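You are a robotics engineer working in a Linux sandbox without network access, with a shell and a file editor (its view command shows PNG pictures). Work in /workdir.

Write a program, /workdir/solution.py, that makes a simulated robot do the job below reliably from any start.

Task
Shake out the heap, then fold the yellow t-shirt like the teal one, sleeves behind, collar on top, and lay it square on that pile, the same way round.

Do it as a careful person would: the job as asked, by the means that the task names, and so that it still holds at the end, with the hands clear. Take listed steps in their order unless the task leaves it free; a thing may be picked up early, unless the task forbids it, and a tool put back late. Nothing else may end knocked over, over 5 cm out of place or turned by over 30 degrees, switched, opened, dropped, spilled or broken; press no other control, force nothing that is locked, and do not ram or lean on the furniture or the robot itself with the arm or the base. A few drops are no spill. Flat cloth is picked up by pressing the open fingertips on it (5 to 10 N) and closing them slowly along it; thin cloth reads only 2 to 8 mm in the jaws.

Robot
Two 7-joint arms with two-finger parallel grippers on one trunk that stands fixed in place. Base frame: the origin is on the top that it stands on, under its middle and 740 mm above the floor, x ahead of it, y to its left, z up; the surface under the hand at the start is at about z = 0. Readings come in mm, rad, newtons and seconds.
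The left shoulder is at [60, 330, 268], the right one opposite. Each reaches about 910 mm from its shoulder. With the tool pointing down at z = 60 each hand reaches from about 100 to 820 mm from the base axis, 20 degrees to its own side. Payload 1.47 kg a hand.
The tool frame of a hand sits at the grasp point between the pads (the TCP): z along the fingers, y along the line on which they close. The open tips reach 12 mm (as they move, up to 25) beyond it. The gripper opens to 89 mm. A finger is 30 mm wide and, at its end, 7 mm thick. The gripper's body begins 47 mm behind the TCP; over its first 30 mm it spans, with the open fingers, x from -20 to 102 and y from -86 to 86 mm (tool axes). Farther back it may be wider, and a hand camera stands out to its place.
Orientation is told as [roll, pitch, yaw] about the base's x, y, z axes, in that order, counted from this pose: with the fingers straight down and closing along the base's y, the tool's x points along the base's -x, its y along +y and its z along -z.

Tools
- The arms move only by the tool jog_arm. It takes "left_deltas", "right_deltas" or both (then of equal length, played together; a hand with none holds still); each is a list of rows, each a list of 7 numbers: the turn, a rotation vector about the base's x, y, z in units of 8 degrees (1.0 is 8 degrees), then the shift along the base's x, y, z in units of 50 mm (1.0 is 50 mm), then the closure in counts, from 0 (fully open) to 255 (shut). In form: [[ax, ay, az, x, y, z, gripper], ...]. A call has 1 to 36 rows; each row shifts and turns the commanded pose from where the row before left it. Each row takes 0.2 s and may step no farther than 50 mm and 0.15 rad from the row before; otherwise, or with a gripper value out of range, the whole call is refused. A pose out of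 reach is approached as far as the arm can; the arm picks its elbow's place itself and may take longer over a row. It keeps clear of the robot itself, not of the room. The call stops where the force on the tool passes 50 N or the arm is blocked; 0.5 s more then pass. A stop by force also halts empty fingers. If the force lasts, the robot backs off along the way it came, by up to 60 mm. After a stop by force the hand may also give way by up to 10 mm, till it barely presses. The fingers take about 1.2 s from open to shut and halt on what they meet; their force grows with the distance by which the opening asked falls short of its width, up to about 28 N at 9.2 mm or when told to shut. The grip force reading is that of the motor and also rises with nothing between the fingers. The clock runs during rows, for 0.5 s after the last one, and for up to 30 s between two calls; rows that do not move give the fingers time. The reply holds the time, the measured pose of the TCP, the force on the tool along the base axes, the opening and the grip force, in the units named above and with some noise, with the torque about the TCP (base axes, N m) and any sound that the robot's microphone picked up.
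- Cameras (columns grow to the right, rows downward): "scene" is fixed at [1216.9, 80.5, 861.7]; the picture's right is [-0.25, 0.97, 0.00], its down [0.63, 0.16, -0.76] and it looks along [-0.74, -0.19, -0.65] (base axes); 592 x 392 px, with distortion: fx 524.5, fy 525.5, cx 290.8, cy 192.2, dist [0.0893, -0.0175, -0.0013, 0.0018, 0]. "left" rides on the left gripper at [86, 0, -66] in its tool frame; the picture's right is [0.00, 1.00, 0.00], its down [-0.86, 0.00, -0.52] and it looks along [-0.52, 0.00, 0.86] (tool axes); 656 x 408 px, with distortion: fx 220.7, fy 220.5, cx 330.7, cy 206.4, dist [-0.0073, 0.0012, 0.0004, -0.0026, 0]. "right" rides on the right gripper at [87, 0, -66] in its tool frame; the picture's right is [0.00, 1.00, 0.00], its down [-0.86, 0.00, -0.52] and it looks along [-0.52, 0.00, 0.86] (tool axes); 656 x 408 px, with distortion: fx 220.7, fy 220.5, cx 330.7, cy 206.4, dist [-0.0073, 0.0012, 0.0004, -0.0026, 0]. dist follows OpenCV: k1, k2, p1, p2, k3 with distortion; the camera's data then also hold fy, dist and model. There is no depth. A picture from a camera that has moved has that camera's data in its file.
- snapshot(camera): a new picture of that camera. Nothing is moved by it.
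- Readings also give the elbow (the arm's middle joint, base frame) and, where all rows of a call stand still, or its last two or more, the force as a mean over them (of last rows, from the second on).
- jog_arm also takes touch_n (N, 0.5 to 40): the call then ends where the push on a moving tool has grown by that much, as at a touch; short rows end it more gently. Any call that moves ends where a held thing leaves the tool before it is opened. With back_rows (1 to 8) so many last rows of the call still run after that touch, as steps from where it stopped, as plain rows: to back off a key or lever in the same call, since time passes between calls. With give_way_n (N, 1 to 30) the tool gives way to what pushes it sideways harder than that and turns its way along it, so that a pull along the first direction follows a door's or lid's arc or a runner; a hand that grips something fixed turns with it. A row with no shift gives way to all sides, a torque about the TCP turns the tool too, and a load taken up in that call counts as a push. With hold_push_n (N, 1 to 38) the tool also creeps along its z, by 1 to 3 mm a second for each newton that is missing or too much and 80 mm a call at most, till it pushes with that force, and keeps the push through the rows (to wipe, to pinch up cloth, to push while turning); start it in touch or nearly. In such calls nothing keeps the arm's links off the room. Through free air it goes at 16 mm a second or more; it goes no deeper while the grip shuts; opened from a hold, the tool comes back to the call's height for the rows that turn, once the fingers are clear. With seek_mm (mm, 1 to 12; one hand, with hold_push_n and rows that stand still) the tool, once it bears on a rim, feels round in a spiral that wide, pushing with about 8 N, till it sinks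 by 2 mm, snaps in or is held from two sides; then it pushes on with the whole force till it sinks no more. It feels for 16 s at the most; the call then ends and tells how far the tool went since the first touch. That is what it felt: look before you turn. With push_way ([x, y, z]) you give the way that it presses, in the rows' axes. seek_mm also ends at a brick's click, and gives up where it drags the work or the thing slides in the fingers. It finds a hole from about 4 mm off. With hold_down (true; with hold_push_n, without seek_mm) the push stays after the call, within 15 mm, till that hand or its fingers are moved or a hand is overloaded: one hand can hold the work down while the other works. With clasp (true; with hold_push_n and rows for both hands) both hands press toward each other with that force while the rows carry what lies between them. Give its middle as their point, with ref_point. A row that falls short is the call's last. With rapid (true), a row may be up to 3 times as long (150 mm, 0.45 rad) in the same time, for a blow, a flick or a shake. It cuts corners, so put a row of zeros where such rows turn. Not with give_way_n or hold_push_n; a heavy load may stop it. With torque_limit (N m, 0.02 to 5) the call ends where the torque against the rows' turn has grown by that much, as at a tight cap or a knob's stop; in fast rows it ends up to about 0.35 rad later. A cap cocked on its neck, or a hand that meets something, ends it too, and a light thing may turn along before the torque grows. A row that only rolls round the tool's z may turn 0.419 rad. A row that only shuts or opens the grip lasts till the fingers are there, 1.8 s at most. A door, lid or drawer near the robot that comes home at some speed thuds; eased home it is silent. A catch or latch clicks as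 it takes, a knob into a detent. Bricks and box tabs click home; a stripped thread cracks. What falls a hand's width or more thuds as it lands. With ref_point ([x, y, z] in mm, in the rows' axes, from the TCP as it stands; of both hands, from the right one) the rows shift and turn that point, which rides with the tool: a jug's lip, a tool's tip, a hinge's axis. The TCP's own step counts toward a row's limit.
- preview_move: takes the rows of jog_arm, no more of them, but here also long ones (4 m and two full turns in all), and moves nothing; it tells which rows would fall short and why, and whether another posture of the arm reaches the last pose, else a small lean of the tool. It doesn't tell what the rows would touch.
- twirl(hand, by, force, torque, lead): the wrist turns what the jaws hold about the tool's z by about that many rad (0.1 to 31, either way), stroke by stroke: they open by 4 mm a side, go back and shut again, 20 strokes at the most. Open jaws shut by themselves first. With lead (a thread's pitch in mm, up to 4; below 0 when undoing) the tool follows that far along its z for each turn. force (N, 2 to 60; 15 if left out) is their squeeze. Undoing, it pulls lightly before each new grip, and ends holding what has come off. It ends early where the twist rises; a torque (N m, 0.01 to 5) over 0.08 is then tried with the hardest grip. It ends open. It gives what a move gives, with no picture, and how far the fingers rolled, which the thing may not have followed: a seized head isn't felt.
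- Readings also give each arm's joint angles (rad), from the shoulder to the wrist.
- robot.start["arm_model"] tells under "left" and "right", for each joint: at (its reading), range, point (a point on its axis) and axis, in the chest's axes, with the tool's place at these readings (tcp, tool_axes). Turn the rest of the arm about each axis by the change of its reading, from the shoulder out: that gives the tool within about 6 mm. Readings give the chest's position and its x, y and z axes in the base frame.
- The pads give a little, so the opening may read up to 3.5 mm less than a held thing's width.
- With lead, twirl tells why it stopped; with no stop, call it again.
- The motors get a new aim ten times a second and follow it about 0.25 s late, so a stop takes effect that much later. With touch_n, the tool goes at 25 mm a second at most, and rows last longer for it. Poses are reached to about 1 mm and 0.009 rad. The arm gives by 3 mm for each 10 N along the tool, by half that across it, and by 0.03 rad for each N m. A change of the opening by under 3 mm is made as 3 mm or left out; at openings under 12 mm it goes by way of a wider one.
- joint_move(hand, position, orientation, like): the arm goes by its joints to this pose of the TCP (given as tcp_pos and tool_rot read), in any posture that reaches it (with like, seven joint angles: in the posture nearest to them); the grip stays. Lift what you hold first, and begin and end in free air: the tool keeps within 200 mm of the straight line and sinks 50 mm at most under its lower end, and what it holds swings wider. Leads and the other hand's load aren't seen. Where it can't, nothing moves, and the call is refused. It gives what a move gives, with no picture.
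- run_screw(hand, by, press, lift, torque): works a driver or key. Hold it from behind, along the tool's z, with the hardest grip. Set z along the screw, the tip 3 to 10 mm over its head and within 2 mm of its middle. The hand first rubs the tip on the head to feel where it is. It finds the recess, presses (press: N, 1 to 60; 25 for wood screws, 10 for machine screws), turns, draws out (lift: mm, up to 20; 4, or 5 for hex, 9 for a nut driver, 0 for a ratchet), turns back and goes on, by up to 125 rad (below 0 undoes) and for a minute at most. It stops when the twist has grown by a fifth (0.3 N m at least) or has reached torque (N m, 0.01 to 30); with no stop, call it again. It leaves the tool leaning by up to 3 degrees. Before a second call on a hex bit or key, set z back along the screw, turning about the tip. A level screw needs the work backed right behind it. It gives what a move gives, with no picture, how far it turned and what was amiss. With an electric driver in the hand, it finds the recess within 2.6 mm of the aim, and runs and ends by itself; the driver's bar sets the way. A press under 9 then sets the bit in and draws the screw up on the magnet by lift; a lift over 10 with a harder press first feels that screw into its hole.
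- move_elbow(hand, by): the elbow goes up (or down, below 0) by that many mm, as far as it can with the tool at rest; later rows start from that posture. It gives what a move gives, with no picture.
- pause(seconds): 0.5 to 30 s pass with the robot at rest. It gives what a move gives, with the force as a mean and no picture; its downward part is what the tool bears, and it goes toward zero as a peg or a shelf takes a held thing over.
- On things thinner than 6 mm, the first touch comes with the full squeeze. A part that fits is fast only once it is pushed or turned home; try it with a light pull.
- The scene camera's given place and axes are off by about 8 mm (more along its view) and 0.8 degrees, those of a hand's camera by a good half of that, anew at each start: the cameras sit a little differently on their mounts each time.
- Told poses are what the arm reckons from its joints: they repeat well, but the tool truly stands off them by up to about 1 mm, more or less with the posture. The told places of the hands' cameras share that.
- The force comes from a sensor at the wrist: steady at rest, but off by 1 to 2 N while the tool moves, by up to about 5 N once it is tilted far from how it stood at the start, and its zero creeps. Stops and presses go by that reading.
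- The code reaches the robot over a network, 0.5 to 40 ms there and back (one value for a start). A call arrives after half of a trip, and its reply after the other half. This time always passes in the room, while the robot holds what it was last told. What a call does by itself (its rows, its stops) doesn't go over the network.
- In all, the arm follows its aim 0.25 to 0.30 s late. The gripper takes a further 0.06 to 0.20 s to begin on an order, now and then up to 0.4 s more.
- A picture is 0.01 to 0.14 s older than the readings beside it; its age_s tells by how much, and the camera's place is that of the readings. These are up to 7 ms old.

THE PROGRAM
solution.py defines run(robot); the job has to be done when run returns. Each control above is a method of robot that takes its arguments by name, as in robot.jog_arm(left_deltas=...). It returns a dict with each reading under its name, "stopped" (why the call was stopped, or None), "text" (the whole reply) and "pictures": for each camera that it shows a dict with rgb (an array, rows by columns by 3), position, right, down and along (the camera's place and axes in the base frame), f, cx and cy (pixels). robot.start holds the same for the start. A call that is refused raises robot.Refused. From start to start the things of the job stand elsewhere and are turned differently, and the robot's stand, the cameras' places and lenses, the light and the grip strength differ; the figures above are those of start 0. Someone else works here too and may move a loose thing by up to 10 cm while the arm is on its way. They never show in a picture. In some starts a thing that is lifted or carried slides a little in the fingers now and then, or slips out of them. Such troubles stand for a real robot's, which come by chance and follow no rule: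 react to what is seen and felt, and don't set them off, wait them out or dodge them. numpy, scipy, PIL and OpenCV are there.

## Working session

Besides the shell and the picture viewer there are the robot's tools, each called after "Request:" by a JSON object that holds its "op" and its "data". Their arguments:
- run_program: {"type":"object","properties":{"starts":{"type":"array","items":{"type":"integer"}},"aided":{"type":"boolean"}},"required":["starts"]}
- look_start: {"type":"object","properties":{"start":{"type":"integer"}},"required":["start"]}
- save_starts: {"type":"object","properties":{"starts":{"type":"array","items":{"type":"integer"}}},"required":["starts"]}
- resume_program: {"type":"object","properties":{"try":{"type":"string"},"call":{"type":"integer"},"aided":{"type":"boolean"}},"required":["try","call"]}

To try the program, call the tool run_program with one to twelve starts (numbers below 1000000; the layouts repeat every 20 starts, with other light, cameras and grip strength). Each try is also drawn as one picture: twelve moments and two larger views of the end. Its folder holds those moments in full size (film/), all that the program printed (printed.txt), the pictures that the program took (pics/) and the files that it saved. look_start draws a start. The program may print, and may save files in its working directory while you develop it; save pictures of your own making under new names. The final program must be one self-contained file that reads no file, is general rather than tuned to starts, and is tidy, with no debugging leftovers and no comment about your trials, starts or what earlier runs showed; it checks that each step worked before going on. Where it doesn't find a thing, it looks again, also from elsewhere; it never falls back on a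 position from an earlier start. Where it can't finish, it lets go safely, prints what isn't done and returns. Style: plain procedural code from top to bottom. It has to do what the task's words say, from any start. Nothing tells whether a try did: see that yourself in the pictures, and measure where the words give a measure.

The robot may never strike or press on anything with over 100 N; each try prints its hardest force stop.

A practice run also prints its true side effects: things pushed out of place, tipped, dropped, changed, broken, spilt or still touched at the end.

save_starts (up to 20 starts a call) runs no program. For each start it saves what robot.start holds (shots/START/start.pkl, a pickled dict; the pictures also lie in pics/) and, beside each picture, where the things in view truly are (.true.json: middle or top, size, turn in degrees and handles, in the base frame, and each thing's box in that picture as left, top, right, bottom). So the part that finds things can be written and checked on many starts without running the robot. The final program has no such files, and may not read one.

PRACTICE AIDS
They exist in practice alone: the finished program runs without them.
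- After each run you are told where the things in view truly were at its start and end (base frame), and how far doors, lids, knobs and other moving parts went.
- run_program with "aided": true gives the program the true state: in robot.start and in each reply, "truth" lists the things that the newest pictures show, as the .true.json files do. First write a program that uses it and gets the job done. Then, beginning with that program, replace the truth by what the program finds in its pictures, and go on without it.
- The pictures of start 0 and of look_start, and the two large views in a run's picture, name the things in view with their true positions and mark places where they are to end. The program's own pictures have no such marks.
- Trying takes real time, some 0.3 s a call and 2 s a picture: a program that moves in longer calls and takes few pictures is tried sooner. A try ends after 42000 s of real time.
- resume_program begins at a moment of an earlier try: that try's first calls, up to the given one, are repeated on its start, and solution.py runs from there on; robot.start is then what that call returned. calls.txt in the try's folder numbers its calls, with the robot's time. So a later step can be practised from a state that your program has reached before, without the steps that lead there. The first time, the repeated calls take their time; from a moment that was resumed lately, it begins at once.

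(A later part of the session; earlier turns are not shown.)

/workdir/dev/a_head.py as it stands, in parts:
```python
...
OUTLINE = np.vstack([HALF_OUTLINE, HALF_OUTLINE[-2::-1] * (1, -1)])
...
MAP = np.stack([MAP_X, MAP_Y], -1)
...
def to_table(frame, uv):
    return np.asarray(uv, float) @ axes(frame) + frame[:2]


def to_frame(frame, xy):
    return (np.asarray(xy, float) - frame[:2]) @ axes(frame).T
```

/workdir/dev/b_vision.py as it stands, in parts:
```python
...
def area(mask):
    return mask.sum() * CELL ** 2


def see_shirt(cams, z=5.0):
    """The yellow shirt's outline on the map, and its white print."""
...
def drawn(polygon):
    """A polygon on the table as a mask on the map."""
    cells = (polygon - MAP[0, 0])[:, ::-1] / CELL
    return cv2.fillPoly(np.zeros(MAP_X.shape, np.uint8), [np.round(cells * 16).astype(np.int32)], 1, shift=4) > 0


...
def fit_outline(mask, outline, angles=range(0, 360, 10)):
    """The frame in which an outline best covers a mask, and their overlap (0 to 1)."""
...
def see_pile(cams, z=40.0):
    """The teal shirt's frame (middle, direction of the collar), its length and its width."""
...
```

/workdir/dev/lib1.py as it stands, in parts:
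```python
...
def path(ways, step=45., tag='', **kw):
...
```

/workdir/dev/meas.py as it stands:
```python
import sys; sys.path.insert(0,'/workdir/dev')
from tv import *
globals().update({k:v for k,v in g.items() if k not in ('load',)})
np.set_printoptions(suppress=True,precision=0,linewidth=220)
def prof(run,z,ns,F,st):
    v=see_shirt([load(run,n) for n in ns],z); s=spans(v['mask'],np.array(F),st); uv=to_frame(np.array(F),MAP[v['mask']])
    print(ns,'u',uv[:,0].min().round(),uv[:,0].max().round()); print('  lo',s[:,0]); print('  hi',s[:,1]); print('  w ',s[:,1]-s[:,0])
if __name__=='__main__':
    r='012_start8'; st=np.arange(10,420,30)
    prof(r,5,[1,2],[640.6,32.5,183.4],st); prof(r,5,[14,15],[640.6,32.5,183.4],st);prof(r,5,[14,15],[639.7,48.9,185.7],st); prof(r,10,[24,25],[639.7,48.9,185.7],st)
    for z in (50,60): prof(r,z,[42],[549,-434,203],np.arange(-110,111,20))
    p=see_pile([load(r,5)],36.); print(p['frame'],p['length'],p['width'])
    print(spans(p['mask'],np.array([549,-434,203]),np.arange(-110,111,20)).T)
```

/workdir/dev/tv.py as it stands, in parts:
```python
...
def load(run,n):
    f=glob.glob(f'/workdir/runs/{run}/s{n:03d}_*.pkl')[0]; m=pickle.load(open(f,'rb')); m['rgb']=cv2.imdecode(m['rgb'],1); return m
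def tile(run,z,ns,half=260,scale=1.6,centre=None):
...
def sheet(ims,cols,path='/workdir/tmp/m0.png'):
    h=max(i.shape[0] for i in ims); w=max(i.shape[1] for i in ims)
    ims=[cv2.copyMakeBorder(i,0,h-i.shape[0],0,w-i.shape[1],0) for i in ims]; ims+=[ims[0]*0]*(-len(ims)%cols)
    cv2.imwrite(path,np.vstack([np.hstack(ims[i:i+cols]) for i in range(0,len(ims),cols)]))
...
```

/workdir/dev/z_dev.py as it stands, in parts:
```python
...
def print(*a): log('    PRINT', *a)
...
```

View /workdir/tmp/m0.png

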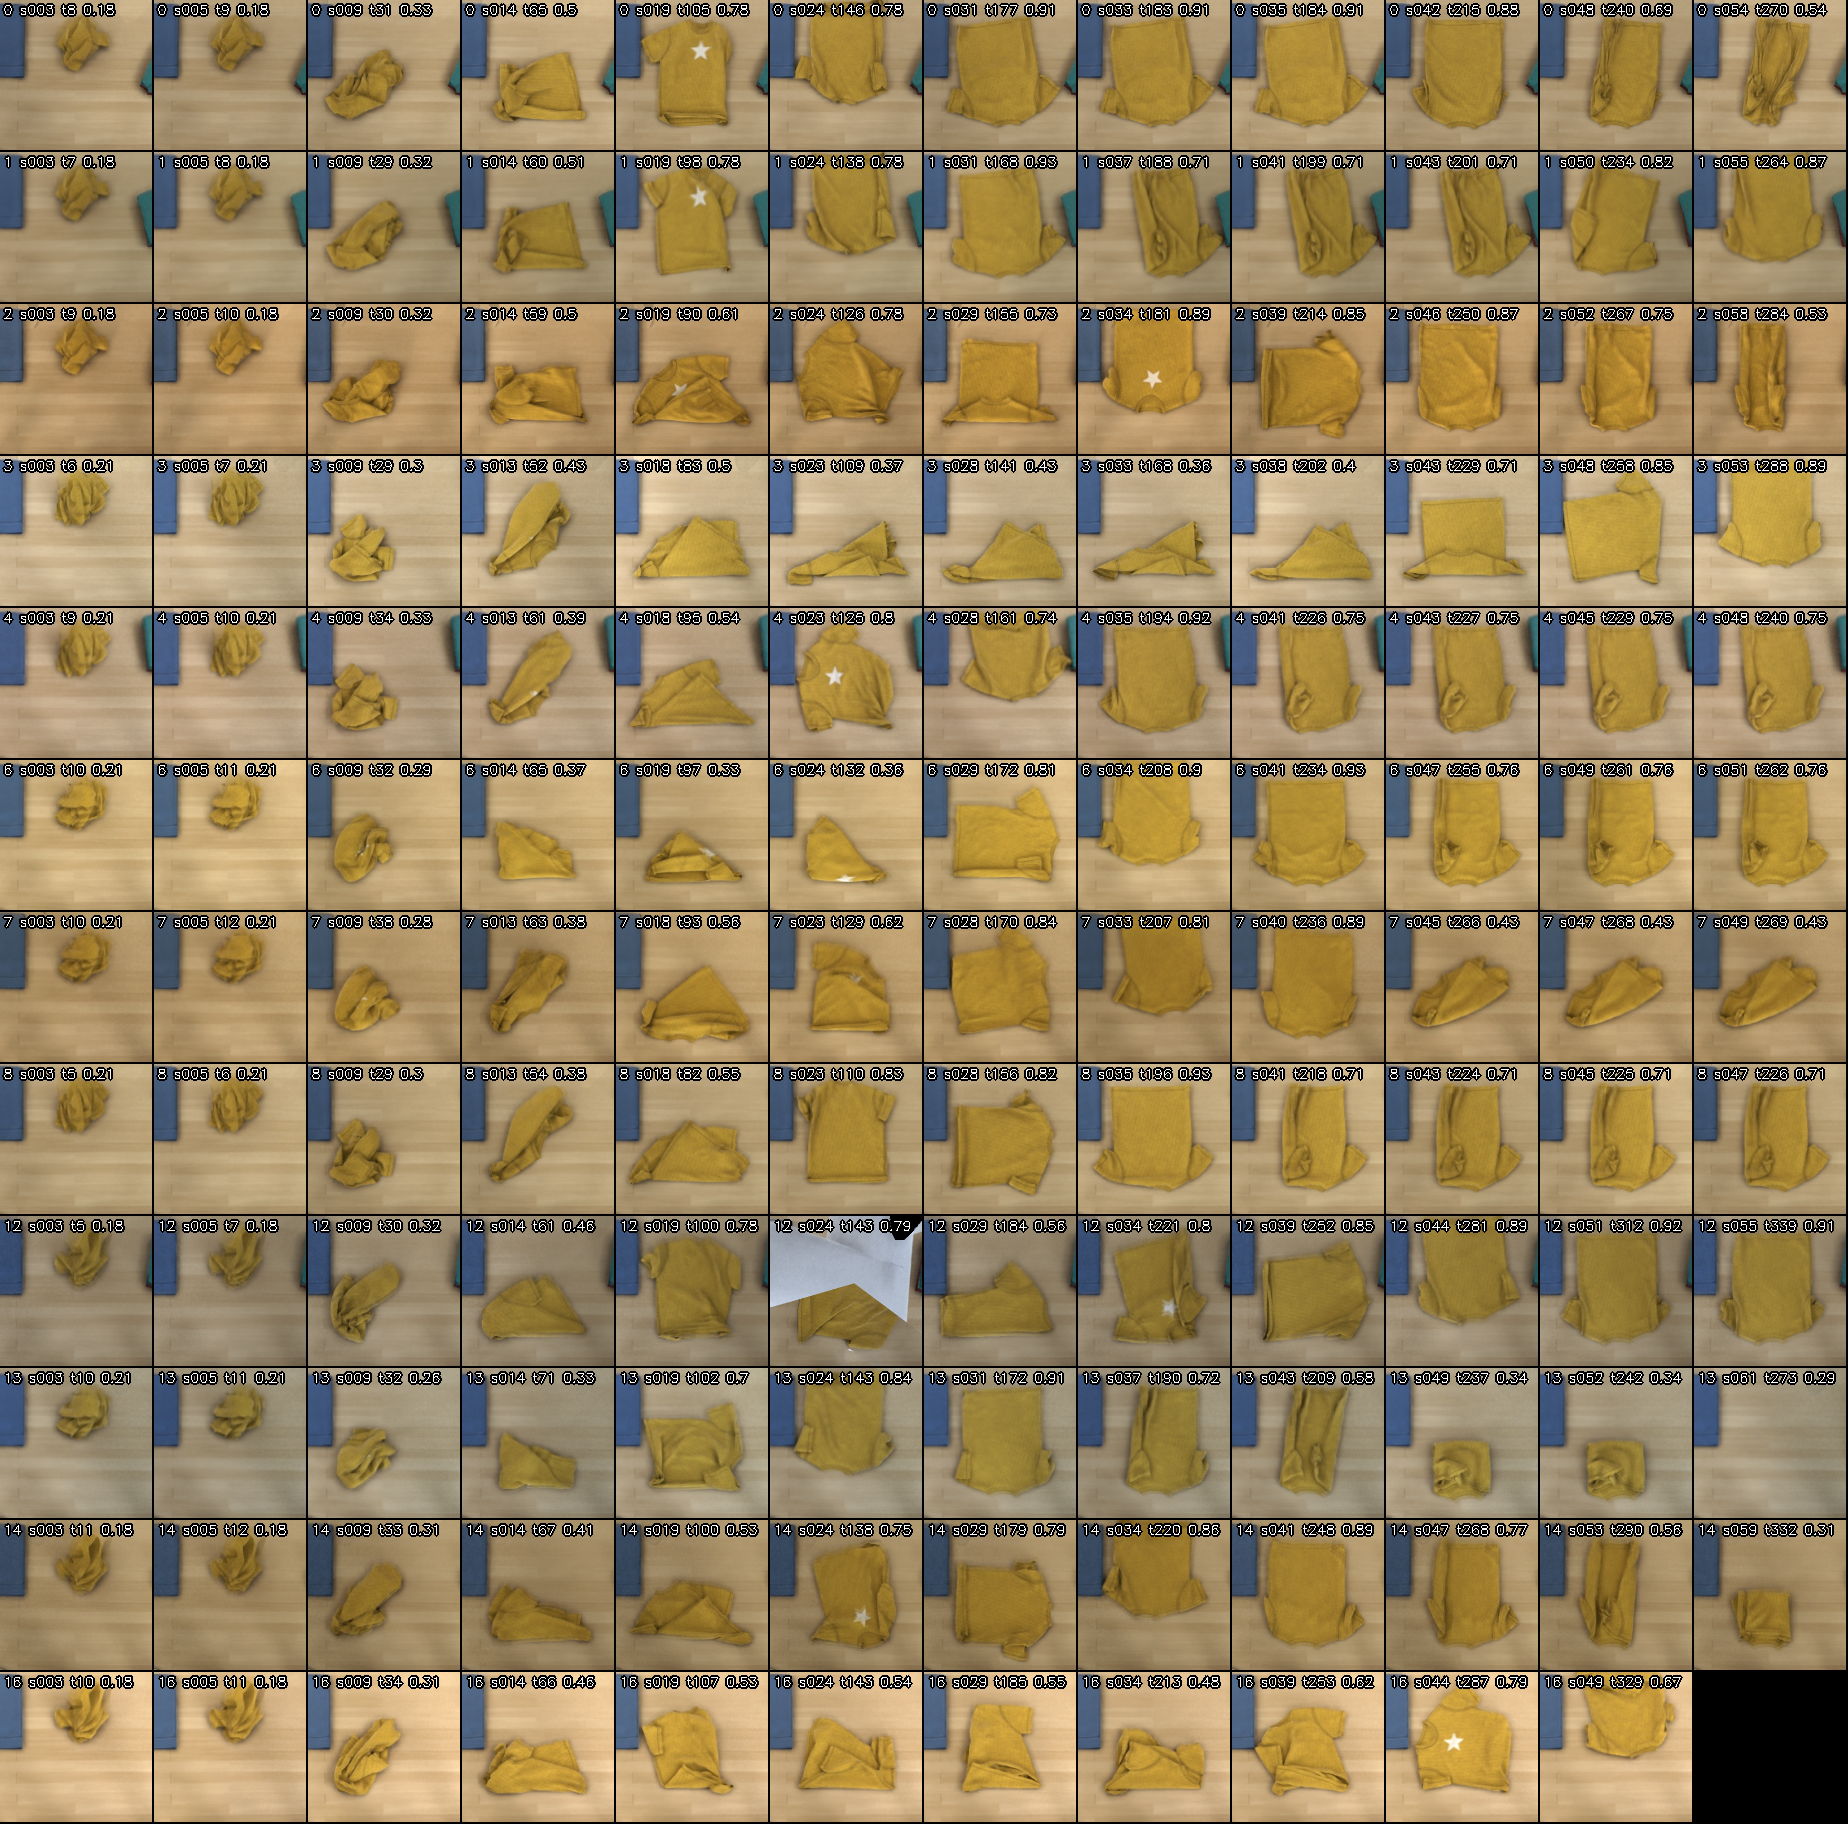

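```bash
cd /workdir; cat > tmp/a.py <<'E'
import sys, json; sys.path.insert(0,'/workdir/dev')
from meas import *
import tv
np.set_printoptions(precision=2)
torso=np.clip(OUTLINE,(0,-150),(500,150))
for r,n in (('009_start0',31),('009_start0',42),('009_start1',31),('009_start1',55),('009_start2',46),('009_start2',34),('009_start3',60),('009_start4',35),('009_start6',41),('009_start7',40),('009_start8',35),('009_start12',51),('009_start13',31),('009_start14',41),('009_start0',19),('009_start1',50)):
    v=see_shirt([load(r,n),load(r,n+1)],5); F,fit=fit_outline(v['mask'],OUTLINE); d=drawn(to_table(F,torso))
    print(r,n,F.round(),round(fit,3),'torso',round((d&v['mask']).sum()/d.sum(),3),'star',area(v['print']))
for r,c in (('012_start8',92.5),('013_start8',85.3)):
    for n,lim in ((14,(-c,300)),(24,(-c,c))):
        v=see_shirt([load(r,n),load(r,n+1)],5); o=np.clip(OUTLINE,(0,lim[0]),(500,lim[1])); print(r,n,fit_outline(v['mask'],o,[180]))
for r,n in (('012_start8',42),('013_start8',45)):
    v=see_shirt([load(r,n)],56); uv=to_frame(np.array([553.2,-435.9,-156.6]),MAP[v['mask']]); print(uv.min(0),uv.max(0),area(v['mask'])/np.prod(np.ptp(uv,axis=0)))
p=see_pile([load('012_start8',5)]); print(area(p['mask'])/p['length']/p['width'])
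sheet([tile('012_start8',z,[n],420,1.0,(450,-650)) for n in (42,41) for z in (0,60,120)],3)
E
python3 tmp/a.py; grep -h -i "refus\|would meet" runs/009*/log.txt | cut -c1-220 | head -5
```

```text
009_start0 31 [646.  50. 189.] 0.939 torso 0.965 star 0.0
009_start0 42 [648.   4. 178.] 0.899 torso 0.993 star 0.0
009_start1 31 [652.  34. 188.] 0.954 torso 0.987 star 0.0
009_start1 55 [717.  14. 182.] 0.918 torso 0.981 star 0.0
009_start2 46 [650.  28. 180.] 0.877 torso 0.979 star 0.0
009_start2 34 [718.  15. 179.] 0.909 torso 0.964 star 1700.0
009_start3 60 [642.  14. 180.] 0.965 torso 0.981 star 0.0
009_start4 35 [657.  18. 183.] 0.924 torso 0.971 star 0.0
009_start6 41 [650.  24. 181.] 0.939 torso 0.979 star 0.0
009_start7 40 [653. -15. 176.] 0.901 torso 0.982 star 0.0
009_start8 35 [642.  28. 182.] 0.946 torso 0.963 star 0.0
009_start12 51 [657.  11. 181.] 0.937 torso 0.989 star 0.0
009_start13 31 [645.  10. 182.] 0.924 torso 0.98 star 0.0
009_start14 41 [646.  11. 178.] 0.887 torso 0.957 star 0.0
009_start0 19 [224.  -1.  -0.] 0.803 torso 0.885 star 1480.0
009_start1 50 [664. -12. 168.] 0.832 torso 0.924 star 0.0
012_start8 14 (array([640.17,  40.81, 183.95]), np.float64(0.9586620384979488))
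012_start8 24 (array([641.34,  41.03, 184.46]), np.float64(0.9704695981275833))
013_start8 14 (array([636.46,  37.57, 183.64]), np.float64(0.9521789572909869))
013_start8 24 (array([639.66,  21.92, 181.76]), np.float64(0.9381636812184919))
[-120.99 -109.49] [122.61 108.16] 0.865799339593823
[-116.35 -140.01] [111.19  77.93] 0.778064876436434
0.9382498763497916
    TEXT right hand out of reach, approached as far as the arm can: row 1 (row 1: the arm would meet the other arm; short by 6.0 mm and 0.035 rad)
    TEXT left hand out of reach, approached as far as the arm can: row 4 (row 4: the arm would meet the other arm; short by 10.0 mm and 0.07 rad)
    TEXT left hand out of reach, approached as far as the arm can: row 2 (row 2: the arm would meet the other arm; short by 9.0 mm and 0.017 rad)
    TEXT left hand out of reach, approached as far as the arm can: row 1 (row 1: the arm would meet the other arm; short by 37.0 mm and 0.314 rad)
```

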